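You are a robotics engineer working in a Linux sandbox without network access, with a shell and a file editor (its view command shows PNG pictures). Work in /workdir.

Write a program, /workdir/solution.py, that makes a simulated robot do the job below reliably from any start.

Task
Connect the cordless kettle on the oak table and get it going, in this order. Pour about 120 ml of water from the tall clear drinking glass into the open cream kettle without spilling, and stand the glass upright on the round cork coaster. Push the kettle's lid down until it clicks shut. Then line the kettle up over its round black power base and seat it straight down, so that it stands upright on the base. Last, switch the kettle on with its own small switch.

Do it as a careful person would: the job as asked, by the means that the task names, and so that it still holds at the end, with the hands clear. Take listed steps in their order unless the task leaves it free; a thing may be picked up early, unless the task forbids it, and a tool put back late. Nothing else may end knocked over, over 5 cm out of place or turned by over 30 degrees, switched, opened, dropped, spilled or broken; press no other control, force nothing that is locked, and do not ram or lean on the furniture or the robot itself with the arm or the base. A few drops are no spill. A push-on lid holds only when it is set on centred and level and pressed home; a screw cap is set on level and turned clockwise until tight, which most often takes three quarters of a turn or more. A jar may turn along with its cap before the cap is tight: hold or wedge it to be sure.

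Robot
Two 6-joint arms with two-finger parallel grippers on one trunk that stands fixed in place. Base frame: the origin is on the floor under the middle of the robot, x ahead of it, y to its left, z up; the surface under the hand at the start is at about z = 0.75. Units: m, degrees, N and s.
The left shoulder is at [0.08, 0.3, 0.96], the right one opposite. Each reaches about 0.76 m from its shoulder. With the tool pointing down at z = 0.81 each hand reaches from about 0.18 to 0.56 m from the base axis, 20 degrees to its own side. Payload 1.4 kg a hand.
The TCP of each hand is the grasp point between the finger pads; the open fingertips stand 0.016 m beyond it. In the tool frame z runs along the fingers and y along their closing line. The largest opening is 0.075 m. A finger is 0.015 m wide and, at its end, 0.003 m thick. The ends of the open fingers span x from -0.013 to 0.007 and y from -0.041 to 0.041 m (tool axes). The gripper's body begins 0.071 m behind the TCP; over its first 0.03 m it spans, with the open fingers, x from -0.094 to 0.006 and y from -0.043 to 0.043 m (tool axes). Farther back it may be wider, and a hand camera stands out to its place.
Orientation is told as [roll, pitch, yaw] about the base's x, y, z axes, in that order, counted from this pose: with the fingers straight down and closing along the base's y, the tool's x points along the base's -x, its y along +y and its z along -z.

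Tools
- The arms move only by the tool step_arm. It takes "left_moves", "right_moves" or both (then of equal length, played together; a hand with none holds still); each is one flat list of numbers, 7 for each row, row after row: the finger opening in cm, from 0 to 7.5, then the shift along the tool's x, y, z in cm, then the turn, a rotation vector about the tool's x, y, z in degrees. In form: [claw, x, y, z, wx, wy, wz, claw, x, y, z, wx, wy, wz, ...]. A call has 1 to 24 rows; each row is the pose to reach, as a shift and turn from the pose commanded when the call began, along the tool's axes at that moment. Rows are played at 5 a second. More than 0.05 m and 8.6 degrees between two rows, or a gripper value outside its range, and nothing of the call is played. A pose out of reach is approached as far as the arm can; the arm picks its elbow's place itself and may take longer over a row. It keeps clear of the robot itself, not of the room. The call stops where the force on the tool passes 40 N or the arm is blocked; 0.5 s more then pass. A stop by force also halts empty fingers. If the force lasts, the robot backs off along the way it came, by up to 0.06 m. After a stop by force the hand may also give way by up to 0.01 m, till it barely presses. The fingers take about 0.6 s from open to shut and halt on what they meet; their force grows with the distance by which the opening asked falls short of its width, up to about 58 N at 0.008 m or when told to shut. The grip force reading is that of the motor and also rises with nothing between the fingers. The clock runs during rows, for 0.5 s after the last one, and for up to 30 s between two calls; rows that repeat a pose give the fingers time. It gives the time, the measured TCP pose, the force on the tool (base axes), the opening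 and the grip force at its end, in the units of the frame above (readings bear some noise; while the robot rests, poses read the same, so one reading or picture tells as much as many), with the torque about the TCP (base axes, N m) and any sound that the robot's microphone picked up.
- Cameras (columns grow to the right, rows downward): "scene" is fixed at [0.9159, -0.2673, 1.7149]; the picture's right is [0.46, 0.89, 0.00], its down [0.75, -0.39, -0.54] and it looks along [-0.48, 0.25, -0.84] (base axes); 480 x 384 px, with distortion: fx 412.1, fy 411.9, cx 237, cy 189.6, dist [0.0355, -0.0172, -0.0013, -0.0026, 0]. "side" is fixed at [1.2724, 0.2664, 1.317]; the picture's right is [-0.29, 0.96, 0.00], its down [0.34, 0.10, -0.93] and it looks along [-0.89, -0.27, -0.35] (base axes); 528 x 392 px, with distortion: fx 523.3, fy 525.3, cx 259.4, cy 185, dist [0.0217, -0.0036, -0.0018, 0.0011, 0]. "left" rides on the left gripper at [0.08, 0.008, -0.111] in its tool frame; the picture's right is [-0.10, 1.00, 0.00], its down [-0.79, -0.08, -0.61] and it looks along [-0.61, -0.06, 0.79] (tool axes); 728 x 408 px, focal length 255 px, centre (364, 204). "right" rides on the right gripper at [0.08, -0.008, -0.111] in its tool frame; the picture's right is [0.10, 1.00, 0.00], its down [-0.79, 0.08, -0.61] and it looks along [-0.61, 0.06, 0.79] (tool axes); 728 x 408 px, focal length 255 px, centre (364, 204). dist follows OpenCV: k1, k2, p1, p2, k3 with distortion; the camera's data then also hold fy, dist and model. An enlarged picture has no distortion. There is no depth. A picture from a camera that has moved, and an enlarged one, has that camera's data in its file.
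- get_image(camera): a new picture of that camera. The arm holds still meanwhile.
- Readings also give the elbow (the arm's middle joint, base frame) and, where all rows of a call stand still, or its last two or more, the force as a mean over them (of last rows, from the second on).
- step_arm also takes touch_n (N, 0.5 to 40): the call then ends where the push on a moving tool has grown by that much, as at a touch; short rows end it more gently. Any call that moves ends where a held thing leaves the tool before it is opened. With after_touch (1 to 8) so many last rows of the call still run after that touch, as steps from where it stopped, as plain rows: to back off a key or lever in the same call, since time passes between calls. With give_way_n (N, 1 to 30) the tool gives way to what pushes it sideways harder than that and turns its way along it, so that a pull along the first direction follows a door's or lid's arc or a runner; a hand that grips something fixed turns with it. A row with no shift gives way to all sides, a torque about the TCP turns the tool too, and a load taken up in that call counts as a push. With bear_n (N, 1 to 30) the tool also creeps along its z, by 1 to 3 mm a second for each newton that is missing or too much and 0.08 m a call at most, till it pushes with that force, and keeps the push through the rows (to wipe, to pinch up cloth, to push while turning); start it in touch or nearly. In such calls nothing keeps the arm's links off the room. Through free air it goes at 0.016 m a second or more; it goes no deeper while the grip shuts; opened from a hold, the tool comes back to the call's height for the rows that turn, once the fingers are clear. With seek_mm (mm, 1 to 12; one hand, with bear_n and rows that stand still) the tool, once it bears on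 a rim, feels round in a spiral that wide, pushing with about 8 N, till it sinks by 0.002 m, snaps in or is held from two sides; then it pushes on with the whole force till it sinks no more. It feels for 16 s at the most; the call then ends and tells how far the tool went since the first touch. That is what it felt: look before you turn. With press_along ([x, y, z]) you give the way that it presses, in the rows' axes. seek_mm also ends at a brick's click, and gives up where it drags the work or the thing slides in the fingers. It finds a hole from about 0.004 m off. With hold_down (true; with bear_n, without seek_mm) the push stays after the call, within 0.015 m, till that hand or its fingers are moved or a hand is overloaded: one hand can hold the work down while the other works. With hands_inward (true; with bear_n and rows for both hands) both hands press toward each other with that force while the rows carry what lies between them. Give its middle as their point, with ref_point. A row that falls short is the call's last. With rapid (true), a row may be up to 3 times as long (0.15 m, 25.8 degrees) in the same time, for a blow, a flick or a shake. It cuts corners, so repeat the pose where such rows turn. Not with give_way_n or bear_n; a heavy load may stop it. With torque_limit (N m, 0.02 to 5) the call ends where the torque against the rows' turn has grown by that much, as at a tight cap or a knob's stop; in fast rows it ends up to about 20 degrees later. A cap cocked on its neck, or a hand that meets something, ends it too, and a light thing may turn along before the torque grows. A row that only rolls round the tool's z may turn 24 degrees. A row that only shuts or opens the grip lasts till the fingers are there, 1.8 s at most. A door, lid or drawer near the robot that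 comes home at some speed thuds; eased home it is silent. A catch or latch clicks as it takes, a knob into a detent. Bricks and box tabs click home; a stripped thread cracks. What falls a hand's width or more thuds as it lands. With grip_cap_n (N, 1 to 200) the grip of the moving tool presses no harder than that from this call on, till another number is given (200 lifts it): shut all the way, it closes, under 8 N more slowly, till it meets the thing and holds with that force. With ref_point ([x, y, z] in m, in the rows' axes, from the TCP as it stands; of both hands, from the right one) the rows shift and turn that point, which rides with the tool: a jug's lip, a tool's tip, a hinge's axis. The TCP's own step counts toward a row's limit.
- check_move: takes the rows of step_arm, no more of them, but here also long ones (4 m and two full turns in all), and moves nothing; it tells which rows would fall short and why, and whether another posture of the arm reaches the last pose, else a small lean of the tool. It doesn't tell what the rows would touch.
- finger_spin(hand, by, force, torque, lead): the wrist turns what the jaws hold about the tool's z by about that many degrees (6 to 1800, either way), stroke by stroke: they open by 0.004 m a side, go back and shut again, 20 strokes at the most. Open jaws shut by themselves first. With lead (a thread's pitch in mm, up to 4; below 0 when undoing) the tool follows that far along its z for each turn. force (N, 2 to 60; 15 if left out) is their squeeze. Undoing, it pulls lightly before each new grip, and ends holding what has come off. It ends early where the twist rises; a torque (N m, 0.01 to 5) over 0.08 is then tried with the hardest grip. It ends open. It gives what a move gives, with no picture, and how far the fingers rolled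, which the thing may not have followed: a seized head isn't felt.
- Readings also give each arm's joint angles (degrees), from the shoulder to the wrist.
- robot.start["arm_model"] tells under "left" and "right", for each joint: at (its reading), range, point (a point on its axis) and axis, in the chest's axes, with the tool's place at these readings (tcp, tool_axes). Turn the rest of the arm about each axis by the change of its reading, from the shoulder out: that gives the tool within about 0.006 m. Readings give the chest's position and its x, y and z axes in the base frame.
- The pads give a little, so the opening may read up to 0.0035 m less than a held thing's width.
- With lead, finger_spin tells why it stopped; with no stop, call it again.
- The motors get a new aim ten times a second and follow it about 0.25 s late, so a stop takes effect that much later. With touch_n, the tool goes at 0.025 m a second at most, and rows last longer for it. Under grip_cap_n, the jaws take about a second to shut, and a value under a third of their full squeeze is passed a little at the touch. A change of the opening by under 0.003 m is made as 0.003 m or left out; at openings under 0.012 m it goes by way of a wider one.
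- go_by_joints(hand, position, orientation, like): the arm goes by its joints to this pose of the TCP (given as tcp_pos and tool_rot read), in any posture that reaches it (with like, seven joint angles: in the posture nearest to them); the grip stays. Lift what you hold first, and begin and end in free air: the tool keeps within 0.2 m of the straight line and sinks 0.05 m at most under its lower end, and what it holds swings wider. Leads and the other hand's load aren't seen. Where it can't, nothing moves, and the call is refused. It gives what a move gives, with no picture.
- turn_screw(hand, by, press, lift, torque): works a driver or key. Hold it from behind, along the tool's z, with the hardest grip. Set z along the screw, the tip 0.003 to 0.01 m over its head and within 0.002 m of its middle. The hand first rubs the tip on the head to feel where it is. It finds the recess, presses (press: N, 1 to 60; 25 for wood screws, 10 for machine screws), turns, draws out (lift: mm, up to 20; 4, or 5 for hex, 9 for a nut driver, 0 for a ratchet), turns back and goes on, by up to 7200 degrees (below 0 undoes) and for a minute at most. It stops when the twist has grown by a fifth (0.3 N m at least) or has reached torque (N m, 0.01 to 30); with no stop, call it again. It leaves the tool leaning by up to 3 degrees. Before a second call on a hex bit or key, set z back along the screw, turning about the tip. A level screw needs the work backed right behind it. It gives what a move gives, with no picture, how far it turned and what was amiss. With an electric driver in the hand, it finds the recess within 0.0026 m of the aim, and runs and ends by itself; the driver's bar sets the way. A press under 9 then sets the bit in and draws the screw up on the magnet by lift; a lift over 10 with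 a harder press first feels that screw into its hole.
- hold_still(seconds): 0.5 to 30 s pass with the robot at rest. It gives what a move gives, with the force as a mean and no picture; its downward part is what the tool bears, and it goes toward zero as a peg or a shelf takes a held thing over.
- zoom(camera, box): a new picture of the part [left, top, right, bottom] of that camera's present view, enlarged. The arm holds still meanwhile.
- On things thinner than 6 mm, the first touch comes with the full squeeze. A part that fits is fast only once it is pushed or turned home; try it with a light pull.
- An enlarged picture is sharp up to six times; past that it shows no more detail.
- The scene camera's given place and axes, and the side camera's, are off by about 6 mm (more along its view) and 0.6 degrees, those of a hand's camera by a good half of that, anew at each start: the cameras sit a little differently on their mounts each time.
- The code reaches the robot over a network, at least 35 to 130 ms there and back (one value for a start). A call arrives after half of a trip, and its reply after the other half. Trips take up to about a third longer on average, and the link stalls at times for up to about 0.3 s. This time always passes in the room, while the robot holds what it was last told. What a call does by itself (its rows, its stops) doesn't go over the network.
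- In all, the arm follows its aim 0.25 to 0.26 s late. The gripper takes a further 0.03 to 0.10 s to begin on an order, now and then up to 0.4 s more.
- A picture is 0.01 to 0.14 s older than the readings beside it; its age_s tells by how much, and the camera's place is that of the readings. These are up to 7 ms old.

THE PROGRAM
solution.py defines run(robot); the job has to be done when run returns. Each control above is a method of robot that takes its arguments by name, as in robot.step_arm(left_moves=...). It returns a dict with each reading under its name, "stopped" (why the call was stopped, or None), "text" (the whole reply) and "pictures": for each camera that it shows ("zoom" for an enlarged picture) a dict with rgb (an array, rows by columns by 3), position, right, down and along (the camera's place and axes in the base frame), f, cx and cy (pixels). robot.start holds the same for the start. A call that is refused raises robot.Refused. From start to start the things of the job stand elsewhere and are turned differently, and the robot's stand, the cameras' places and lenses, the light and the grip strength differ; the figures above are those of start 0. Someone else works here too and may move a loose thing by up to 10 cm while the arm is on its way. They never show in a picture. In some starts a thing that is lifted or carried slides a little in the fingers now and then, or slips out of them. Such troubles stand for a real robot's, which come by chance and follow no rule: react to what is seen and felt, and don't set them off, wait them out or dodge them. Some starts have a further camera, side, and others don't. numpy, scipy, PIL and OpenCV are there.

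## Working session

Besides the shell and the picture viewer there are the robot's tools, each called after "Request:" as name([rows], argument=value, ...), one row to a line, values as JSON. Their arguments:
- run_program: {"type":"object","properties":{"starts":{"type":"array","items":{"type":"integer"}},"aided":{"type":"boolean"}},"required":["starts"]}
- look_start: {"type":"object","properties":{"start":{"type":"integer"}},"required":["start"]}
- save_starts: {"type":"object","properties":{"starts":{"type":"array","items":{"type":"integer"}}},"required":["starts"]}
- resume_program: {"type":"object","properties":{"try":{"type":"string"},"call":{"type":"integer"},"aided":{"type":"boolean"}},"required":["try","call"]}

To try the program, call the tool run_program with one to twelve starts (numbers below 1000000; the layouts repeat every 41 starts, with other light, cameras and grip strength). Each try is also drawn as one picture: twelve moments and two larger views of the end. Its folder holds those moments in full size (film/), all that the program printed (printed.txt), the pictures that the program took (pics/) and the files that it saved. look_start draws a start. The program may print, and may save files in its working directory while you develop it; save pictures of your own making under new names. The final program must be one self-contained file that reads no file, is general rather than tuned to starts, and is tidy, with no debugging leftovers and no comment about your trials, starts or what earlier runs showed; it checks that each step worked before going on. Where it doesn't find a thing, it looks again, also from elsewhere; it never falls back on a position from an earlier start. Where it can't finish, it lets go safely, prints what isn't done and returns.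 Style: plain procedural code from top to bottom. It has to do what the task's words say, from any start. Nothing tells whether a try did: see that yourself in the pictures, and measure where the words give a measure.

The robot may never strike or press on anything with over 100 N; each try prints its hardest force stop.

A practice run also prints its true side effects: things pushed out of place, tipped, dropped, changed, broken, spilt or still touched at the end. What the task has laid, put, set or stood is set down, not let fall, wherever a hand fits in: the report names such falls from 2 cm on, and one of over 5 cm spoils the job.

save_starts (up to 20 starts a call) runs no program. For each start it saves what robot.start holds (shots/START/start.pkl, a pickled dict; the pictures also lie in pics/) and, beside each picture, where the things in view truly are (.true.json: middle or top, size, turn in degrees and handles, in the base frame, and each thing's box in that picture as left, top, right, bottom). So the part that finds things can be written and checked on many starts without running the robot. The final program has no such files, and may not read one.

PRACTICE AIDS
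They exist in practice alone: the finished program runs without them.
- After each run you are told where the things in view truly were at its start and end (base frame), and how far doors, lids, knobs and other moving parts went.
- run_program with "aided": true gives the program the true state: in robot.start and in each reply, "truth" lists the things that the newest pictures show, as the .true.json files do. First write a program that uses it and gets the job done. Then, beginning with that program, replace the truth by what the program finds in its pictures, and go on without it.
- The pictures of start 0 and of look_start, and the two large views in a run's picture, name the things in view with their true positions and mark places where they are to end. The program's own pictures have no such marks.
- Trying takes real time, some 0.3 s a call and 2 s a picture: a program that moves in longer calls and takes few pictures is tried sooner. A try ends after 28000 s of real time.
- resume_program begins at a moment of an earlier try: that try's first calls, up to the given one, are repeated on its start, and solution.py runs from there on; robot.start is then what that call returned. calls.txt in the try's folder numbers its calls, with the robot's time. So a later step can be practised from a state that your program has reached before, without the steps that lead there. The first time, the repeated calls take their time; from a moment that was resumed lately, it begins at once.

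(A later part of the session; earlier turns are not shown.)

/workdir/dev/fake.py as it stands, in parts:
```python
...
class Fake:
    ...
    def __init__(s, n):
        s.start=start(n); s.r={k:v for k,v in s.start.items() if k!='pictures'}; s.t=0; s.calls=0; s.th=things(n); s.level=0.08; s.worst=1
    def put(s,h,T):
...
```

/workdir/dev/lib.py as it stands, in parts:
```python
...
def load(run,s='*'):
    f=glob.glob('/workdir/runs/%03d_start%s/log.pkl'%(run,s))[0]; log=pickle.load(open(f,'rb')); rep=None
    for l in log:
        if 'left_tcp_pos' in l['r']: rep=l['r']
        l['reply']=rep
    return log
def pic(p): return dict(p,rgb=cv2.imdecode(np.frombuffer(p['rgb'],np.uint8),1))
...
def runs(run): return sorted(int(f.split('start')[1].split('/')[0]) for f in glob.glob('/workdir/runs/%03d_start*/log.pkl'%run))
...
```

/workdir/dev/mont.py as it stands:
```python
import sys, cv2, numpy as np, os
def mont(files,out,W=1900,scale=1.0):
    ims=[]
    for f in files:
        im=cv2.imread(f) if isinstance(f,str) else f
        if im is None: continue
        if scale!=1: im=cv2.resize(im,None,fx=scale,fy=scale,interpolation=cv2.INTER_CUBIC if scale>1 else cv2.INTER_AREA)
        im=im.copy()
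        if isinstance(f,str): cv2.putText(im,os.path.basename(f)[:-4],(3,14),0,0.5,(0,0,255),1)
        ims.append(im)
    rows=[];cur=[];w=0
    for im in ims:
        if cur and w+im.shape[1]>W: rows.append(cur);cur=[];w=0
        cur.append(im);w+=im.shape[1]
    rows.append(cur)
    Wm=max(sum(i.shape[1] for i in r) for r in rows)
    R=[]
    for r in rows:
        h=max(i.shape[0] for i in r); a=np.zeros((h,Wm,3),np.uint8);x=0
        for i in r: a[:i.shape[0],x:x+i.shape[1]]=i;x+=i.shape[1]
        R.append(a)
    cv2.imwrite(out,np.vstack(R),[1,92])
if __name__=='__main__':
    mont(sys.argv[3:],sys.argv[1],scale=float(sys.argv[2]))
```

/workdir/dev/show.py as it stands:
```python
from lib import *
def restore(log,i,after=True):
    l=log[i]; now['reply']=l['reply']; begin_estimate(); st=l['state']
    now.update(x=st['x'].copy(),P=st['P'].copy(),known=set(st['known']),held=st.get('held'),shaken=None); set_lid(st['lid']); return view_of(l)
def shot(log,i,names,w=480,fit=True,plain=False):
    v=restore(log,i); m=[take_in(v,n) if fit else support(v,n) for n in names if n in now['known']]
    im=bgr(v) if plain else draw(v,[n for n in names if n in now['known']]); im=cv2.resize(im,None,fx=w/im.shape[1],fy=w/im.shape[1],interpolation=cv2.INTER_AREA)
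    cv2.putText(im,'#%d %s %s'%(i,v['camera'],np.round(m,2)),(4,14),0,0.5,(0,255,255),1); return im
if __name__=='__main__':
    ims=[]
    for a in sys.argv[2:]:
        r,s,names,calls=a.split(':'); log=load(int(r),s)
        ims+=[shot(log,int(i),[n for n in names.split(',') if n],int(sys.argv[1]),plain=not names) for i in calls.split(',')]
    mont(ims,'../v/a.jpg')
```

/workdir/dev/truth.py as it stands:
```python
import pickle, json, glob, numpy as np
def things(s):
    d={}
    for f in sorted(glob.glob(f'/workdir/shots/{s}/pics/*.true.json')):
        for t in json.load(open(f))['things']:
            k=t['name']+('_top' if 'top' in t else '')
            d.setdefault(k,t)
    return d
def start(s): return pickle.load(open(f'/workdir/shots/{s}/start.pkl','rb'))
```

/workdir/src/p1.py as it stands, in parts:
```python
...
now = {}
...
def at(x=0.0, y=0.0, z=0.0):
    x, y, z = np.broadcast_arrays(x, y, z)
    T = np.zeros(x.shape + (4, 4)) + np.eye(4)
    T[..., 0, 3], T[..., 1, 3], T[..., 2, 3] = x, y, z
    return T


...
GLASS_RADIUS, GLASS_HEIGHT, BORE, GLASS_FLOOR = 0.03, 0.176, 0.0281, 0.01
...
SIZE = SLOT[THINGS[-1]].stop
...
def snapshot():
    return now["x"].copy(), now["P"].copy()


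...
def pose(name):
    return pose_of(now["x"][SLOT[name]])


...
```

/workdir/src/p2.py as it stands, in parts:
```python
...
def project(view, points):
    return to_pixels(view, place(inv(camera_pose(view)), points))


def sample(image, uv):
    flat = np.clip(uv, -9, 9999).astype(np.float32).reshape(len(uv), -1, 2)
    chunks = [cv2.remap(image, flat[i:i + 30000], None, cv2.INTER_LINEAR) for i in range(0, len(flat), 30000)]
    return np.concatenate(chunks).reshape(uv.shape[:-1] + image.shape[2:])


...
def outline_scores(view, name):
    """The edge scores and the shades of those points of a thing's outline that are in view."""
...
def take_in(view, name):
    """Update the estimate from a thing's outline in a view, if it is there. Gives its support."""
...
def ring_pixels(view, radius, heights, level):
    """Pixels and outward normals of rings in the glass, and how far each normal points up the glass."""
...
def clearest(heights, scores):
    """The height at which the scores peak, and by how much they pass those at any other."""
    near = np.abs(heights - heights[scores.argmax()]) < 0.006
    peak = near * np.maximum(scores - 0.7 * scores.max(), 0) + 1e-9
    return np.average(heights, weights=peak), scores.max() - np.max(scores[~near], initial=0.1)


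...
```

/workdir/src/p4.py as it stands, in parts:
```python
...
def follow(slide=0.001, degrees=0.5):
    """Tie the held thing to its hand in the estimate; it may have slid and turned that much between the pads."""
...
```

View /workdir/v/a.jpg

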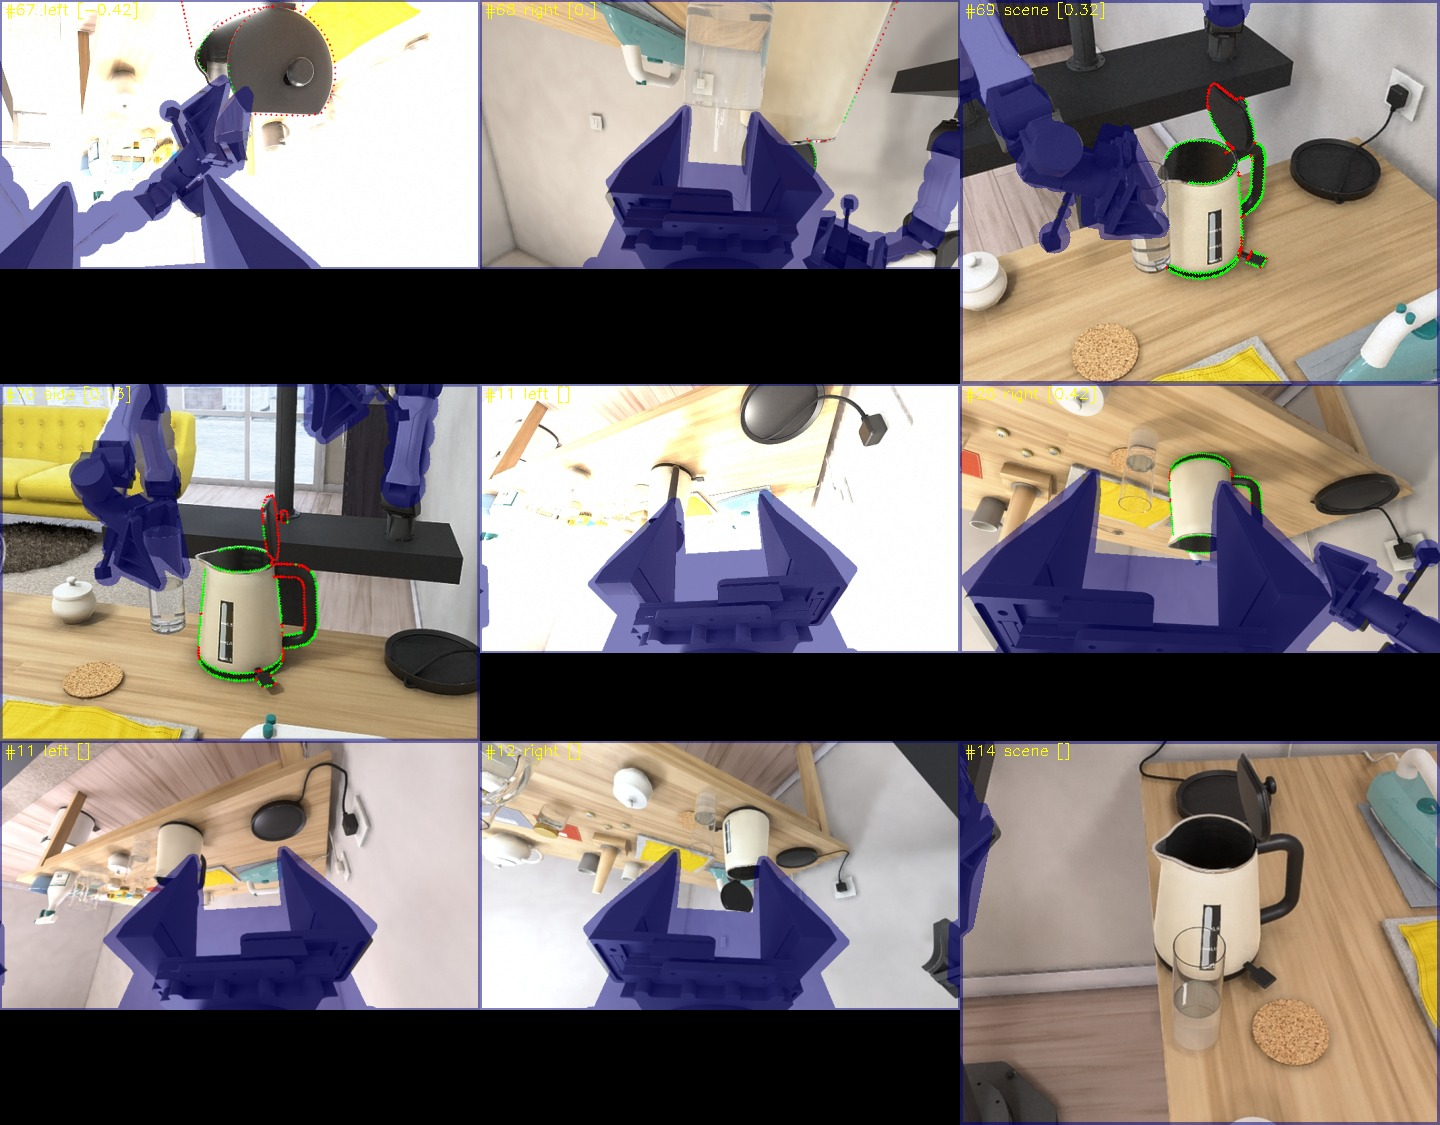

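Request:
save_starts(starts=[41,42,43,44,45,46,47,48,49,50,51,52,53,54,55,56,57,58,59,60])

```text
shots/41: start.pkl, pics/000_scene.true.json, pics/000_right.true.json, pics/000_left.true.json, pics/000_side.true.json
shots/42: start.pkl, pics/000_scene.true.json, pics/000_right.true.json, pics/000_left.true.json, pics/000_side.true.json
shots/43: start.pkl, pics/000_scene.true.json, pics/000_right.true.json, pics/000_left.true.json, pics/000_side.true.json
shots/44: start.pkl, pics/000_scene.true.json, pics/000_right.true.json, pics/000_left.true.json, pics/000_side.true.json
shots/45: start.pkl, pics/000_scene.true.json, pics/000_right.true.json, pics/000_left.true.json, pics/000_side.true.json
shots/46: start.pkl, pics/000_scene.true.json, pics/000_right.true.json, pics/000_left.true.json, pics/000_side.true.json
shots/47: start.pkl, pics/000_scene.true.json, pics/000_right.true.json, pics/000_left.true.json, pics/000_side.true.json
shots/48: start.pkl, pics/000_scene.true.json, pics/000_right.true.json, pics/000_left.true.json, pics/000_side.true.json
shots/49: start.pkl, pics/000_scene.true.json, pics/000_right.true.json, pics/000_left.true.json, pics/000_side.true.json
shots/50: start.pkl, pics/000_scene.true.json, pics/000_right.true.json, pics/000_left.true.json, pics/000_side.true.json
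shots/51: start.pkl, pics/000_scene.true.json, pics/000_right.true.json, pics/000_left.true.json, pics/000_side.true.json
shots/52: start.pkl, pics/000_scene.true.json, pics/000_right.true.json, pics/000_left.true.json, pics/000_side.true.json
shots/53: start.pkl, pics/000_scene.true.json, pics/000_right.true.json, pics/000_left.true.json, pics/000_side.true.json
shots/54: start.pkl, pics/000_scene.true.json, pics/000_right.true.json, pics/000_left.true.json, pics/000_side.true.json
shots/55: start.pkl, pics/000_scene.true.json, pics/000_right.true.json, pics/000_left.true.json, pics/000_side.true.json
shots/56: start.pkl, pics/000_scene.true.json, pics/000_right.true.json, pics/000_left.true.json, pics/000_side.true.json
shots/57: start.pkl, pics/000_scene.true.json, pics/000_right.true.json, pics/000_left.true.json, pics/000_side.true.json
shots/58: start.pkl, pics/000_scene.true.json, pics/000_right.true.json, pics/000_left.true.json, pics/000_side.true.json
shots/59: start.pkl, pics/000_scene.true.json, pics/000_right.true.json, pics/000_left.true.json, pics/000_side.true.json
shots/60: start.pkl, pics/000_scene.true.json, pics/000_right.true.json, pics/000_left.true.json, pics/000_side.true.json
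```

Request:
save_starts(starts=[61,62,63,64,65,66,67,68,69,70,71,72,73,74,75,76,77,78,79,80])

```text
shots/61: start.pkl, pics/000_scene.true.json, pics/000_right.true.json, pics/000_left.true.json, pics/000_side.true.json
shots/62: start.pkl, pics/000_scene.true.json, pics/000_right.true.json, pics/000_left.true.json, pics/000_side.true.json
shots/63: start.pkl, pics/000_scene.true.json, pics/000_right.true.json, pics/000_left.true.json, pics/000_side.true.json
shots/64: start.pkl, pics/000_scene.true.json, pics/000_right.true.json, pics/000_left.true.json, pics/000_side.true.json
shots/65: start.pkl, pics/000_scene.true.json, pics/000_right.true.json, pics/000_left.true.json, pics/000_side.true.json
shots/66: start.pkl, pics/000_scene.true.json, pics/000_right.true.json, pics/000_left.true.json, pics/000_side.true.json
shots/67: start.pkl, pics/000_scene.true.json, pics/000_right.true.json, pics/000_left.true.json, pics/000_side.true.json
shots/68: start.pkl, pics/000_scene.true.json, pics/000_right.true.json, pics/000_left.true.json, pics/000_side.true.json
shots/69: start.pkl, pics/000_scene.true.json, pics/000_right.true.json, pics/000_left.true.json, pics/000_side.true.json
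shots/70: start.pkl, pics/000_scene.true.json, pics/000_right.true.json, pics/000_left.true.json, pics/000_side.true.json
shots/71: start.pkl, pics/000_scene.true.json, pics/000_right.true.json, pics/000_left.true.json, pics/000_side.true.json
shots/72: start.pkl, pics/000_scene.true.json, pics/000_right.true.json, pics/000_left.true.json, pics/000_side.true.json
shots/73: start.pkl, pics/000_scene.true.json, pics/000_right.true.json, pics/000_left.true.json, pics/000_side.true.json
shots/74: start.pkl, pics/000_scene.true.json, pics/000_right.true.json, pics/000_left.true.json, pics/000_side.true.json
shots/75: start.pkl, pics/000_scene.true.json, pics/000_right.true.json, pics/000_left.true.json, pics/000_side.true.json
shots/76: start.pkl, pics/000_scene.true.json, pics/000_right.true.json, pics/000_left.true.json, pics/000_side.true.json
shots/77: start.pkl, pics/000_scene.true.json, pics/000_right.true.json, pics/000_left.true.json, pics/000_side.true.json
shots/78: start.pkl, pics/000_scene.true.json, pics/000_right.true.json, pics/000_left.true.json, pics/000_side.true.json
shots/79: start.pkl, pics/000_scene.true.json, pics/000_right.true.json, pics/000_left.true.json, pics/000_side.true.json
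shots/80: start.pkl, pics/000_scene.true.json, pics/000_right.true.json, pics/000_left.true.json, pics/000_side.true.json
```

```bash
cd /workdir && cat > dev/expo.py <<'E'
import cv2,numpy as np,glob,sys
rows=[]
for s in sorted(int(d.split('/')[-1]) for d in glob.glob('/workdir/shots/*')):
    r=[s]
    for c in ('left','right','scene','side'):
        im=cv2.imread('/workdir/shots/%d/pics/000_%s.png'%(s,c))
        if im is None: r+=[-1,-1,-1]; continue
        g=im.mean(-1); r+=[np.percentile(g,10),np.percentile(g,70),100*(im.max(-1)>=254).mean()]
    rows.append(r)
rows=np.array(rows)
np.set_printoptions(suppress=True,linewidth=200)
print(len(rows)); print(np.percentile(rows[:,1:],[0,5,25,50,75,95,100],axis=0).round())
for r in rows:
    if max(r[3::3])>4 or min(r[2::3])<110: print(r.round().astype(int))
E
python dev/expo.py; python - <<'E'
import cv2,numpy as np
ims=[cv2.resize(cv2.imread(f),(364,204)) for f in ['/workdir/shots/0/pics/000_left.png','/workdir/shots/41/pics/000_left.png','/workdir/shots/41/pics/000_right.png','/workdir/runs/033_start41/pics/013_left.png']]
import glob
fs=sorted(glob.glob('/workdir/runs/033_start41/pics/*_left.png'))[2:10]
ims+=[cv2.resize(cv2.imread(f),(364,204)) for f in fs]
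cv2.imwrite('/workdir/v/a.jpg',np.vstack([np.hstack(ims[i:i+4]) for i in (0,4,8)]))
E
```

```text
88
[[ 37. 128.   0.  44. 133.   0.  30. 143.   0.  25. 131.   0.]
 [ 40. 145.   0.  47. 150.   0.  33. 150.   0.  29. 145.   0.]
 [ 45. 158.   0.  54. 161.   0.  41. 162.   0.  38. 163.   0.]
 [ 49. 170.   1.  57. 169.   1.  44. 171.   1.  49. 176.   1.]
 [ 53. 178.   2.  62. 179.   3.  47. 178.   2.  58. 187.   2.]
 [ 60. 195.   5.  71. 199.  16.  56. 191.   6.  73. 203.  11.]
 [ 96. 254.  60.  74. 214.  29.  68. 204.   8. 122. 245.  42.]]
[  2  53 174   5  54 156   0  33 157   0  38 160   0]
[  4  54 187   2  61 182   2  49 173   4  55 183   2]
[  8  62 199   9  60 182   5  44 178   1  68 192   1]
[ 12  43 159   0  59 156   0  55 191   5  44 177   2]
[ 17  49 162   0  56 169   0  38 174   2  26 164   9]
[ 18  62 211  10  58 167   0  51 190   7  61 182   1]
[ 20  43 149   0  74 185   7  50 181   4  47 164   0]
[ 25  56 195   3  54 165   1  51 189   7  70 186   1]
[ 27  52 175   0  67 214  29  46 183   2  67 190   1]
[ 30  39 151   0  65 213  28  47 172   1  80 182   1]
[ 34  48 167   2  60 184   6  44 171   2  48 180   1]
[ 37  46 156   0  70 185   9  41 179   1  68 164   0]
[ 38  55 192   0  62 175   0  68 204   8  64 181   0]
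[ 41  96 254  60  62 179   5  46 183   1  36 174   1]
[ 43  44 152   0  59 172   1  41 177   5  48 204  18]
[ 46  58 181   1  74 192   4  41 163   0  66 192   0]
[ 47  53 183   2  56 165   1  40 175   0  36 167   4]
[ 48  53 178   4  62 200  15  43 173   1  54 197   4]
[ 49  49 162   0  53 161   0  44 186   6  52 171   1]
[ 52  51 183   3  47 157   0  45 183   5  37 178   7]
[ 53  45 169   0  63 160   0  42 175   6  53 184   0]
[ 56  57 195   6  60 150   0  32 147   0  62 156   0]
[ 57  45 147   0  52 172   1  50 186   1  61 219   8]
[ 58  49 165   2  48 169   0  45 182   6  37 131   0]
[ 60  43 161   0  49 166   0  50 183   5  55 200  13]
[ 62  46 178   3  62 176   3  47 163   2  37 187  11]
[ 63  37 128   0  65 189   3  42 176   2  62 208  10]
[ 64  44 158   0  67 211  25  41 158   0  32 160   0]
[ 65  50 167   3  56 166   2  35 150   0  56 175   5]
[ 66  45 163   0  64 180   3  48 183   3  66 221  11]
[ 67  49 187   3  73 213  18  59 198   4  45 186   2]
[ 69  56 177   3  66 198   4  43 177   5  51 190   6]
[ 73  52 181   4  71 185  12  45 166   0  57 190   1]
[ 79  45 165   0  70 196  16  42 159   2  75 245  42]
[ 98  50 159   0  57 180   2  54 195   7  57 197   1]
[333  62 193   1  74 193   8  46 172   0  53 188   1]
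```

View /workdir/v/a.jpg

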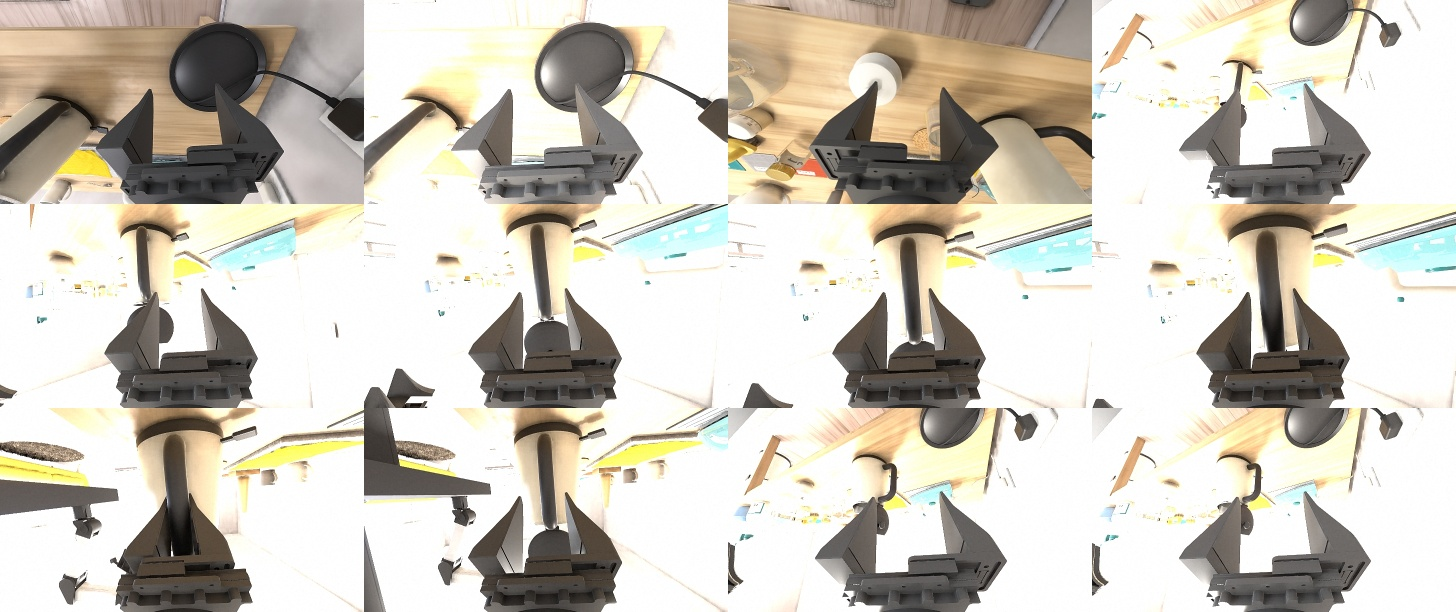

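```bash
cd /workdir && for r in 027 029 031 032 034; do for d in runs/${r}_start*; do awk -v d=$d '/ carry /{p=q; q=$0} / let_go /{ if (p!="") print d, "|", p, "|", q; p="";q=""}' $d/trace.txt; done; done | grep -v "^[^|]*| #[0-9]* [0-9]*s carry W 0.0" | python -c "
import sys,re
import numpy as np
out={}
for l in sys.stdin:
    m=re.findall(r'carry W (\S+) lag (\d+)mm est \[\s*(\S+)\s+(\S+)\s+(\S+)\s*\].*?foot (\S+)',l)
    if len(m)<2: continue
    k='kettle' if float(m[0][0])>8 else 'glass'
    if float(m[1][0])>0: continue
    out.setdefault(k,[]).append((float(m[0][1]),float(m[1][1]),1000*(float(m[1][4])-float(m[1][5])),l.split()[0][5:]))
for k,v in out.items():
    a=np.array([x[:3] for x in v]); print(k,len(a)); print(np.percentile(a,[0,5,50,95,100],axis=0).round(1).T)
    print([ (x[3],round(x[2])) for x in v if abs(x[2]-np.median(a[:,2]))>6])
"; grep -B3 -A1 "let_go" runs/032_start12/trace.txt | cut -c1-150 | tail -12
```

```text
glass 56
[[16.  17.  27.5 47.  50. ]
 [ 0.   2.   9.  15.  22. ]
 [-5.  -2.   2.   5.   7. ]]
[('027_start23', -4), ('029_start7', -5)]
kettle 47
[[46.  49.3 60.  72.7 86. ]
 [ 3.   6.   9.  12.  47. ]
 [-5.  -4.7 -3.  -0.6 60. ]]
[('029_start6', 3), ('032_start35', 60)]
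--
#113 167s observe coaster 1mm ri:0.00 le:0.14 est [ 0.55  -0.328  0.75 ] y-0 t0.0 | true err [-4.  3.] foot 0.750 y-178 t0.0 age 0
#113 167s learn_trim 6mm [ 0.1  0.5 -0.5  1.6  0.2  0.4]
#114 170s carry W 0.0 lag 9mm est [ 0.547 -0.328  0.757] y-31 t0.1 | true err [-6.  6.] foot 0.756 y-62 t1.0 age 0
#117 174s let_go 
#119 174s observe coaster 1mm ri:0.21 le:0.18 est [ 0.55  -0.328  0.75 ] y-0 t0.0 | true err [-4.  3.] foot 0.750 y-178 t0.0 age 0
--
#166 229s carry W 0.0 lag 8mm est [0.531 0.305 0.763] y-125 t0.6 | true err [-6.  8.] foot 0.766 y-125 t0.0 age 0
#169 229s observe_held le:0.44 ri:0.44 sc:0.39 grip [ 80.   0. 135.] down 49.5 roll -0.5 w 0.0203 est [0.533 0.305 0.765] y-125 t0.3 | true err [-4.  
#169 229s observe base 0mm le:0.02 ri:0.17 sc:0.26 est [0.533 0.305 0.75 ] y-0 t0.0 | true err [-5.  6.] foot 0.750 y-146 t0.0 age 0
#172 234s let_go 
#175 234s observe base 0mm le:0.00 ri:0.18 sc:0.26 est [0.533 0.305 0.75 ] y-0 t0.0 | true err [-5.  6.] foot 0.750 y-146 t0.0 age 0
```

```bash
cd /workdir/dev && cat > t_slid.py <<'E'
from show import *
res=[]
for run in map(int,sys.argv[1:]):
  for s in runs(run):
    log=load(run,s); n=0
    for i,l in enumerate(log):
        st=l.get('state',{})
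        if l['name']=='zoom' and st.get('held') and st['held']['name']=='glass' and st['held']['weight']>0 and l['kw']['camera'] in('left','scene','side'):
            v=restore(log,i); now['held']=dict(now['held']); g=now['held']['grip']
            if l['truth'].get('tall glass') is None: continue
            T=pose('glass'); uv=project(v,(T@at(z=0.09))[:3,3][None])[0]; 
            if np.abs(uv/np.array(v['free'].shape[::-1])-0.5).max()>0.15: continue
            e=[]
            for d in (0,0.012,0.025,0.04,0.06,-0.012,-0.025,-0.04):
                kept=snapshot(); now['held']['grip']=at(z=d)@g; follow(0.003,2)
                m=take_in(v,'glass'); sc,sh=outline_scores(v,'glass'); e.append(sc.sum()); restore(kept)
            res.append((run,s,i,v['camera'],np.array(e))); n+=1
            if n>=4: break
for c in ('left','scene','side'):
    a=np.array([r[4] for r in res if r[3]==c])
    if len(a): print(c,len(a)); print(np.percentile(a[:,:1]-a[:,1:],[0,3,10,50],axis=0).round(1))
E
export OMP_NUM_THREADS=1 OPENBLAS_NUM_THREADS=1; (timeout 550 python t_slid.py 27 34 > /tmp/a.txt 2>&1 & timeout 550 python t_slid.py 31 32 > /tmp/b.txt 2>&1; wait); cat /tmp/a.txt /tmp/b.txt
```

```text
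Traceback (most recent call last):
  File "/workdir/dev/t_slid.py", line 16, in <module>
    m=take_in(v,'glass'); sc,sh=outline_scores(v,'glass'); e.append(sc.sum()); restore(kept)
                                                                               ~~~~~~~^^^^^^
TypeError: restore() missing 1 required positional argument: 'i'
Traceback (most recent call last):
  File "/workdir/dev/t_slid.py", line 16, in <module>
    m=take_in(v,'glass'); sc,sh=outline_scores(v,'glass'); e.append(sc.sum()); restore(kept)
                                                                               ~~~~~~~^^^^^^
TypeError: restore() missing 1 required positional argument: 'i'
```

```bash
cd /workdir/dev && sed -i 's/def restore(log,i,after=True)/def recall(log,i,after=True)/; s/v=restore(log,i)/v=recall(log,i)/' show.py t_slid.py && export OMP_NUM_THREADS=1 OPENBLAS_NUM_THREADS=1; (timeout 550 python t_slid.py 27 34 > /tmp/a.txt 2>&1 & timeout 550 python t_slid.py 31 32 > /tmp/b.txt 2>&1; wait); cat /tmp/a.txt /tmp/b.txt
```

```text
left 56
[[-2.  -1.2 -1.1 -0.6 -0.7 -4.8 -2.7]
 [-1.5  0.2  0.4 -0.1 -0.7 -3.5 -2. ]
 [-1.   2.   2.6  2.5  0.2 -0.7  1.1]
 [ 1.3 13.1 13.5 12.7  1.7  5.  11.5]]
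scene 4
[[-0.2  1.9 10.7 13.3  3.7  5.7  5.2]
 [-0.2  2.7 11.4 14.   3.8  6.5  5.5]
 [-0.   4.5 13.  15.4  3.8  8.3  6.3]
 [ 0.5 11.1 18.6 20.8  7.  14.7 16.2]]
left 86
[[-2.4  0.6  1.9  1.  -3.5 -2.4 -3.8]
 [-1.   1.6  2.2  2.4 -1.1 -2.1 -1. ]
 [-0.3  3.2  3.8  3.6 -0.5  1.2  1.9]
 [ 1.9 15.5 16.3 16.7  2.3  6.2 13.4]]
scene 2
[[4.6 5.5 4.5 8.1 1.3 7.3 6.7]
 [4.7 5.7 4.7 8.1 1.5 7.5 6.9]
 [4.7 6.1 5.3 8.3 1.8 7.8 7.3]
 [5.1 8.5 8.3 9.  3.8 9.5 9.8]]
```

```bash
cd /workdir/dev && grep -h -m1 "level_in_hand" ../runs/0[23]*/trace.txt | awk '{print int($4)}' | sort -n | uniq -c | awk '{printf "%s:%s ",$2,$1}'; python - <<'E'
from show import *
ims=[]
for r,s,i in [(22,14,66),(27,24,90),(31,1,84),(32,15,60),(22,38,82),(27,29,53),(32,32,115),(22,31,52),(29,33,124),(27,17,55)]:
    log=load(r,s); l=log[i]; im=pic(l['r']['pictures']['right'])['rgb'][:,:,::-1][:340,270:480].copy()
    im=cv2.resize(im,None,fx=1.35,fy=1.35); cv2.putText(im,'%d/%d#%d'%(r,s,i),(4,14),0,0.5,(0,255,255),1); ims.append(im)
cv2.imwrite('../v/a.jpg',np.vstack([np.hstack(ims[:5]),np.hstack(ims[5:])]))
E
```

```text
75:2 76:2 77:9 78:5 79:13 80:12 81:10 82:10 83:4 84:1 
```

View /workdir/v/a.jpg

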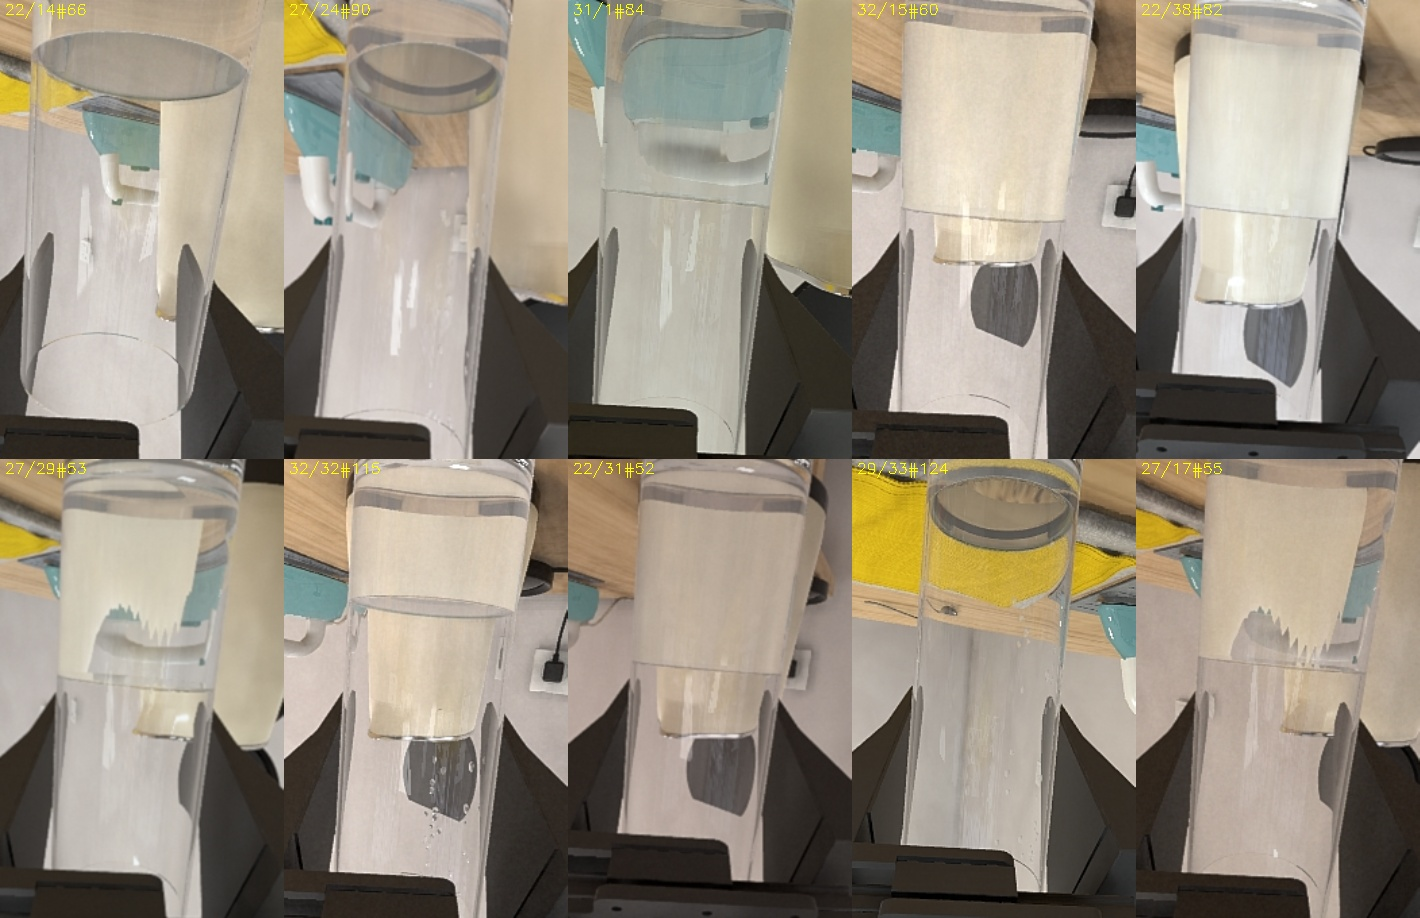

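```bash
cd /workdir/dev && cat > t_rim0.py <<'E'
from show import *
D=[]
for run in (22,23,24,25,26,27,28,29,30,31,32,34):
  for s in runs(run):
    try: log=load(run,s)
    except Exception as e: continue
    for i,l in enumerate(log):
        st=l.get('state',{})
        if l['name']=='get_image' and l['kw']['camera']=='right' and st.get('held') and st['held']['name']=='glass' and st['held']['weight']>0 and len(st['x'])==SIZE:
            v=recall(log,i); g=now['held']['grip']
            if g[2,3]>0.125: continue
            heights=np.arange(g[2,3]+0.008,g[2,3]+0.072,0.0005)
            uv,normals,up=ring_pixels(v,0.029,heights,False)
            D.append(dict(id=(run,s,i),rgb=v['rgb'][:340,250:500].astype(np.uint8),uv=uv-[250,0],normals=normals,up=up,grip=g[2,3]+GLASS_HEIGHT-heights,g=g[2,3]))
pickle.dump(D,open('/tmp/rim.pkl','wb')); print(len(D))
E
python t_rim0.py; cat > t_rim.py <<'E'
from lib import *
D=pickle.load(open('/tmp/rim.pkl','rb'))
def sc(d,mode):
    uv,normals,up=d['uv'],d['normals'],d['up']
    logs=cv2.GaussianBlur(np.log(d['rgb'].astype(np.float32)+20),(0,0),0.6)
    S=[]
    for aside in np.arange(-3,4,1.5):
        k=2 if mode<3 else 2.5
        inside,on,outside=[sample(logs,uv+[aside,0]+j*normals) for j in(-k,0,k)]
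        darker=np.minimum(inside.mean(-1),outside.mean(-1))-on.mean(-1)
        if mode>=1: darker=darker*(np.abs(inside-outside).max(-1)<0.06)
        t=np.tanh(np.maximum(darker,0)/0.02)
        w=np.maximum(-up,0)
        if mode in(2,3):
            S.append(np.minimum(*[np.average(t,1,w*(side*(uv[-1,:,0]-uv[-1,:,0].mean())>0)) for side in(-1,1)]))
        else: S.append(np.average(t,1,w))
    return clearest(d['grip'],np.max(S,0))
for mode in range(4):
    r=[(sc(d,mode),d['id'],d['g']) for d in D]
    far=sorted([(round(c,2),round(1000*g),i) for (g,c),i,g0 in r if g-g0>0.014],reverse=True)[:5]
    near=np.array([c for (g,c),i,g0 in r if g-g0<=0.014])
    print(mode,far,(near>0.15).sum(),(near>0.25).sum(),np.sort(near)[::-1][:4].round(2))
E
python t_rim.py | sed 's/np.float64//g'
```

```text
460
0 [((0.64), 138, (22, 14, 66)), ((0.17), 153, (34, 40, 59)), ((0.16), 168, (32, 32, 115)), ((0.15), 168, (27, 29, 53)), ((0.15), 167, (32, 35, 124))] 29 11 [0.59 0.56 0.54 0.54]
1 [((0.63), 138, (22, 14, 66)), ((0.07), 154, (31, 8, 111)), ((0.06), 166, (29, 35, 128)), ((0.06), 113, (27, 17, 52)), ((0.05), 167, (22, 38, 100))] 20 12 [0.58 0.57 0.54 0.53]
2 [((0.6), 138, (22, 14, 66)), ((0.06), 165, (27, 18, 98)), ((0.05), 162, (27, 23, 56)), ((0.04), 162, (32, 22, 61)), ((0.04), 158, (27, 20, 117))] 14 9 [0.48 0.47 0.45 0.43]
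3 [((0.61), 138, (22, 14, 66)), ((0.08), 167, (32, 13, 70)), ((0.06), 167, (31, 8, 73)), ((0.05), 167, (27, 18, 83)), ((0.05), 166, (27, 26, 111))] 16 10 [0.44 0.42 0.41 0.4 ]
```

Request:
save_starts(starts=[100,101,102,103,104,105,106,107,108,109,110,111,112,113,114,115,116,117,118,119])

```text
shots/100: start.pkl, pics/000_scene.true.json, pics/000_right.true.json, pics/000_left.true.json, pics/000_side.true.json
shots/101: start.pkl, pics/000_scene.true.json, pics/000_right.true.json, pics/000_left.true.json, pics/000_side.true.json
start 102: the simulator could not run this start; take another
shots/103: start.pkl, pics/000_scene.true.json, pics/000_right.true.json, pics/000_left.true.json, pics/000_side.true.json
shots/104: start.pkl, pics/000_scene.true.json, pics/000_right.true.json, pics/000_left.true.json, pics/000_side.true.json
shots/105: start.pkl, pics/000_scene.true.json, pics/000_right.true.json, pics/000_left.true.json, pics/000_side.true.json
shots/106: start.pkl, pics/000_scene.true.json, pics/000_right.true.json, pics/000_left.true.json, pics/000_side.true.json
shots/107: start.pkl, pics/000_scene.true.json, pics/000_right.true.json, pics/000_left.true.json, pics/000_side.true.json
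shots/108: start.pkl, pics/000_scene.true.json, pics/000_right.true.json, pics/000_left.true.json, pics/000_side.true.json
shots/109: start.pkl, pics/000_scene.true.json, pics/000_right.true.json, pics/000_left.true.json, pics/000_side.true.json
shots/110: start.pkl, pics/000_scene.true.json, pics/000_right.true.json, pics/000_left.true.json, pics/000_side.true.json
shots/111: start.pkl, pics/000_scene.true.json, pics/000_right.true.json, pics/000_left.true.json, pics/000_side.true.json
shots/112: start.pkl, pics/000_scene.true.json, pics/000_right.true.json, pics/000_left.true.json, pics/000_side.true.json
shots/113: start.pkl, pics/000_scene.true.json, pics/000_right.true.json, pics/000_left.true.json, pics/000_side.true.json
shots/114: start.pkl, pics/000_scene.true.json, pics/000_right.true.json, pics/000_left.true.json, pics/000_side.true.json
shots/115: start.pkl, pics/000_scene.true.json, pics/000_right.true.json, pics/000_left.true.json, pics/000_side.true.json
shots/116: start.pkl, pics/000_scene.true.json, pics/000_right.true.json, pics/000_left.true.json, pics/000_side.true.json
shots/117: start.pkl, pics/000_scene.true.json, pics/000_right.true.json, pics/000_left.true.json, pics/000_side.true.json
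shots/118: start.pkl, pics/000_scene.true.json, pics/000_right.true.json, pics/000_left.true.json, pics/000_side.true.json
shots/119: start.pkl, pics/000_scene.true.json, pics/000_right.true.json, pics/000_left.true.json, pics/000_side.true.json
```

Request:
save_starts(starts=[120,121,122,123,124,125,126,127,128,129,130,131,132,133,134,135,136,137,138,139])

```text
shots/120: start.pkl, pics/000_scene.true.json, pics/000_right.true.json, pics/000_left.true.json, pics/000_side.true.json
shots/121: start.pkl, pics/000_scene.true.json, pics/000_right.true.json, pics/000_left.true.json, pics/000_side.true.json
shots/122: start.pkl, pics/000_scene.true.json, pics/000_right.true.json, pics/000_left.true.json, pics/000_side.true.json
shots/123: start.pkl, pics/000_scene.true.json, pics/000_right.true.json, pics/000_left.true.json, pics/000_side.true.json
shots/124: start.pkl, pics/000_scene.true.json, pics/000_right.true.json, pics/000_left.true.json, pics/000_side.true.json
shots/125: start.pkl, pics/000_scene.true.json, pics/000_right.true.json, pics/000_left.true.json, pics/000_side.true.json
shots/126: start.pkl, pics/000_scene.true.json, pics/000_right.true.json, pics/000_left.true.json, pics/000_side.true.json
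shots/127: start.pkl, pics/000_scene.true.json, pics/000_right.true.json, pics/000_left.true.json, pics/000_side.true.json
shots/128: start.pkl, pics/000_scene.true.json, pics/000_right.true.json, pics/000_left.true.json, pics/000_side.true.json
shots/129: start.pkl, pics/000_scene.true.json, pics/000_right.true.json, pics/000_left.true.json, pics/000_side.true.json
shots/130: start.pkl, pics/000_scene.true.json, pics/000_right.true.json, pics/000_left.true.json, pics/000_side.true.json
shots/131: start.pkl, pics/000_scene.true.json, pics/000_right.true.json, pics/000_left.true.json, pics/000_side.true.json
shots/132: start.pkl, pics/000_scene.true.json, pics/000_right.true.json, pics/000_left.true.json, pics/000_side.true.json
shots/133: start.pkl, pics/000_scene.true.json, pics/000_right.true.json, pics/000_left.true.json, pics/000_side.true.json
shots/134: start.pkl, pics/000_scene.true.json, pics/000_right.true.json, pics/000_left.true.json, pics/000_side.true.json
shots/135: start.pkl, pics/000_scene.true.json, pics/000_right.true.json, pics/000_left.true.json, pics/000_side.true.json
shots/136: start.pkl, pics/000_scene.true.json, pics/000_right.true.json, pics/000_left.true.json, pics/000_side.true.json
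shots/137: start.pkl, pics/000_scene.true.json, pics/000_right.true.json, pics/000_left.true.json, pics/000_side.true.json
shots/138: start.pkl, pics/000_scene.true.json, pics/000_right.true.json, pics/000_left.true.json, pics/000_side.true.json
shots/139: start.pkl, pics/000_scene.true.json, pics/000_right.true.json, pics/000_left.true.json, pics/000_side.true.json
```

Request:
save_starts(starts=[140,141,142,143,144,145,146,147,148,149,150,151,152,153,154,155,156,157,158,159])

```text
shots/140: start.pkl, pics/000_scene.true.json, pics/000_right.true.json, pics/000_left.true.json, pics/000_side.true.json
shots/141: start.pkl, pics/000_scene.true.json, pics/000_right.true.json, pics/000_left.true.json, pics/000_side.true.json
shots/142: start.pkl, pics/000_scene.true.json, pics/000_right.true.json, pics/000_left.true.json, pics/000_side.true.json
shots/143: start.pkl, pics/000_scene.true.json, pics/000_right.true.json, pics/000_left.true.json, pics/000_side.true.json
shots/144: start.pkl, pics/000_scene.true.json, pics/000_right.true.json, pics/000_left.true.json, pics/000_side.true.json
shots/145: start.pkl, pics/000_scene.true.json, pics/000_right.true.json, pics/000_left.true.json, pics/000_side.true.json
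shots/146: start.pkl, pics/000_scene.true.json, pics/000_right.true.json, pics/000_left.true.json, pics/000_side.true.json
shots/147: start.pkl, pics/000_scene.true.json, pics/000_right.true.json, pics/000_left.true.json, pics/000_side.true.json
shots/148: start.pkl, pics/000_scene.true.json, pics/000_right.true.json, pics/000_left.true.json, pics/000_side.true.json
shots/149: start.pkl, pics/000_scene.true.json, pics/000_right.true.json, pics/000_left.true.json, pics/000_side.true.json
shots/150: start.pkl, pics/000_scene.true.json, pics/000_right.true.json, pics/000_left.true.json, pics/000_side.true.json
shots/151: start.pkl, pics/000_scene.true.json, pics/000_right.true.json, pics/000_left.true.json, pics/000_side.true.json
shots/152: start.pkl, pics/000_scene.true.json, pics/000_right.true.json, pics/000_left.true.json, pics/000_side.true.json
shots/153: start.pkl, pics/000_scene.true.json, pics/000_right.true.json, pics/000_left.true.json, pics/000_side.true.json
shots/154: start.pkl, pics/000_scene.true.json, pics/000_right.true.json, pics/000_left.true.json, pics/000_side.true.json
shots/155: start.pkl, pics/000_scene.true.json, pics/000_right.true.json, pics/000_left.true.json, pics/000_side.true.json
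shots/156: start.pkl, pics/000_scene.true.json, pics/000_right.true.json, pics/000_left.true.json, pics/000_side.true.json
shots/157: start.pkl, pics/000_scene.true.json, pics/000_right.true.json, pics/000_left.true.json, pics/000_side.true.json
shots/158: start.pkl, pics/000_scene.true.json, pics/000_right.true.json, pics/000_left.true.json, pics/000_side.true.json
shots/159: start.pkl, pics/000_scene.true.json, pics/000_right.true.json, pics/000_left.true.json, pics/000_side.true.json
```

Request:
save_starts(starts=[160,161,162,163,164,165,166,167,168,169,170,171,172,173,174,175,176,177,178,179])

```text
shots/160: start.pkl, pics/000_scene.true.json, pics/000_right.true.json, pics/000_left.true.json, pics/000_side.true.json
shots/161: start.pkl, pics/000_scene.true.json, pics/000_right.true.json, pics/000_left.true.json, pics/000_side.true.json
shots/162: start.pkl, pics/000_scene.true.json, pics/000_right.true.json, pics/000_left.true.json, pics/000_side.true.json
shots/163: start.pkl, pics/000_scene.true.json, pics/000_right.true.json, pics/000_left.true.json, pics/000_side.true.json
shots/164: start.pkl, pics/000_scene.true.json, pics/000_right.true.json, pics/000_left.true.json, pics/000_side.true.json
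shots/165: start.pkl, pics/000_scene.true.json, pics/000_right.true.json, pics/000_left.true.json, pics/000_side.true.json
shots/166: start.pkl, pics/000_scene.true.json, pics/000_right.true.json, pics/000_left.true.json, pics/000_side.true.json
shots/167: start.pkl, pics/000_scene.true.json, pics/000_right.true.json, pics/000_left.true.json, pics/000_side.true.json
shots/168: start.pkl, pics/000_scene.true.json, pics/000_right.true.json, pics/000_left.true.json, pics/000_side.true.json
shots/169: start.pkl, pics/000_scene.true.json, pics/000_right.true.json, pics/000_left.true.json, pics/000_side.true.json
shots/170: start.pkl, pics/000_scene.true.json, pics/000_right.true.json, pics/000_left.true.json, pics/000_side.true.json
shots/171: start.pkl, pics/000_scene.true.json, pics/000_right.true.json, pics/000_left.true.json, pics/000_side.true.json
shots/172: start.pkl, pics/000_scene.true.json, pics/000_right.true.json, pics/000_left.true.json, pics/000_side.true.json
shots/173: start.pkl, pics/000_scene.true.json, pics/000_right.true.json, pics/000_left.true.json, pics/000_side.true.json
shots/174: start.pkl, pics/000_scene.true.json, pics/000_right.true.json, pics/000_left.true.json, pics/000_side.true.json
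shots/175: start.pkl, pics/000_scene.true.json, pics/000_right.true.json, pics/000_left.true.json, pics/000_side.true.json
shots/176: start.pkl, pics/000_scene.true.json, pics/000_right.true.json, pics/000_left.true.json, pics/000_side.true.json
shots/177: start.pkl, pics/000_scene.true.json, pics/000_right.true.json, pics/000_left.true.json, pics/000_side.true.json
shots/178: start.pkl, pics/000_scene.true.json, pics/000_right.true.json, pics/000_left.true.json, pics/000_side.true.json
shots/179: start.pkl, pics/000_scene.true.json, pics/000_right.true.json, pics/000_left.true.json, pics/000_side.true.json
```

```bash
cd /workdir && cat > dev/expo.py <<'E'
import cv2,numpy as np,glob,sys
R={c:[] for c in ('left','right','scene','side')}
for s in sorted(int(d.split('/')[-1]) for d in glob.glob('/workdir/shots/*')):
    for c in R:
        im=cv2.imread('/workdir/shots/%d/pics/000_%s.png'%(s,c))
        if im is None: continue
        im=im.astype(np.float32); g=im.mean(-1); L=np.log(im+20); br=(g>100)&(im.max(-1)<250)
        lap=np.abs(cv2.Laplacian(g,cv2.CV_32F)); 
        R[c].append((s,np.percentile(g,10),np.percentile(g,70),100*(im.max(-1)>=254).mean(),100*np.median((L[...,2]-L[...,0])[br]),100*np.median((L[...,1]-L.mean(-1))[br]),np.percentile(lap,30)*10,np.percentile(lap,99)))
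np.set_printoptions(suppress=True,linewidth=200)
for c,r in R.items():
    r=np.array(r); print(c,len(r))
    for j,n in enumerate(['p10','p70','sat','warm','green','noise','sharp'],1):
        o=np.argsort(r[:,j]); print('  ',n,' '.join('%d:%.0f'%(r[k,0],r[k,j]) for k in o[:3]),'| %.0f |'%np.median(r[:,j]),' '.join('%d:%.0f'%(r[k,0],r[k,j]) for k in o[-4:]))
E
python dev/expo.py
```

```text
left 166
   p10 141:34 103:36 139:36 | 48 | 18:62 8:62 159:64 41:96
   p70 139:123 63:128 141:132 | 168 | 8:199 114:201 18:211 41:254
   sat 3:0 13:0 12:0 | 0 | 8:9 18:10 147:18 41:60
   warm 52:-5 148:5 45:5 | 20 | 106:38 142:38 33:39 147:50
   green 46:-2 67:-1 169:-1 | 1 | 28:3 98:3 106:3 39:3
   noise 71:10 58:10 98:10 | 17 | 1001:30 80:33 56:33 72:33
   sharp 149:25 150:25 135:26 | 62 | 25:146 80:147 178:151 41:157
right 166
   p10 124:41 134:44 120:44 | 57 | 20:74 46:74 333:74 114:77
   p70 120:131 61:133 122:135 | 168 | 64:211 30:213 67:213 27:214
   sat 12:0 24:0 61:0 | 1 | 67:18 64:25 30:28 27:29
   warm 46:14 25:14 67:15 | 29 | 17:44 106:46 130:49 111:49
   green 169:-1 72:-1 31:-1 | 2 | 28:3 156:4 2:4 1:4
   noise 74:10 24:10 29:10 | 20 | 3:33 76:33 15:37 20:43
   sharp 164:26 42:26 74:29 | 75 | 73:191 20:192 153:195 146:211
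scene 166
   p10 15:30 71:32 100:32 | 44 | 9:63 80:64 38:68 169:68
   p70 179:141 15:143 100:145 | 170 | 67:198 147:199 38:204 114:216
   sat 3:0 9:0 15:0 | 1 | 18:7 38:8 143:11 114:29
   warm 72:3 171:3 148:3 | 17 | 53:31 39:31 168:31 75:35
   green 114:-1 144:-1 38:-1 | 0 | 1:2 171:2 4:2 1001:3
   noise 46:13 169:13 60:13 | 23 | 56:37 51:37 136:37 69:40
   sharp 46:50 176:51 156:53 | 87 | 17:139 147:141 6:142 38:142
side 166
   p10 129:24 164:24 22:25 | 47 | 157:89 9:103 777777:104 50:122
   p70 58:131 121:135 22:138 | 172 | 57:219 66:221 157:237 79:245
   sat 0:0 3:0 21:0 | 1 | 60:13 43:18 157:31 79:42
   warm 9:-3 156:-3 140:-2 | 10 | 121:30 15:34 124:37 70:39
   green 35:-1 59:-1 78:-1 | 0 | 11:2 124:2 70:2 15:3
   noise 160:10 50:10 3:13 | 23 | 137:37 22:37 150:37 129:40
   sharp 333:50 110:54 124:55 | 89 | 34:132 63:132 19:133 16:137
```

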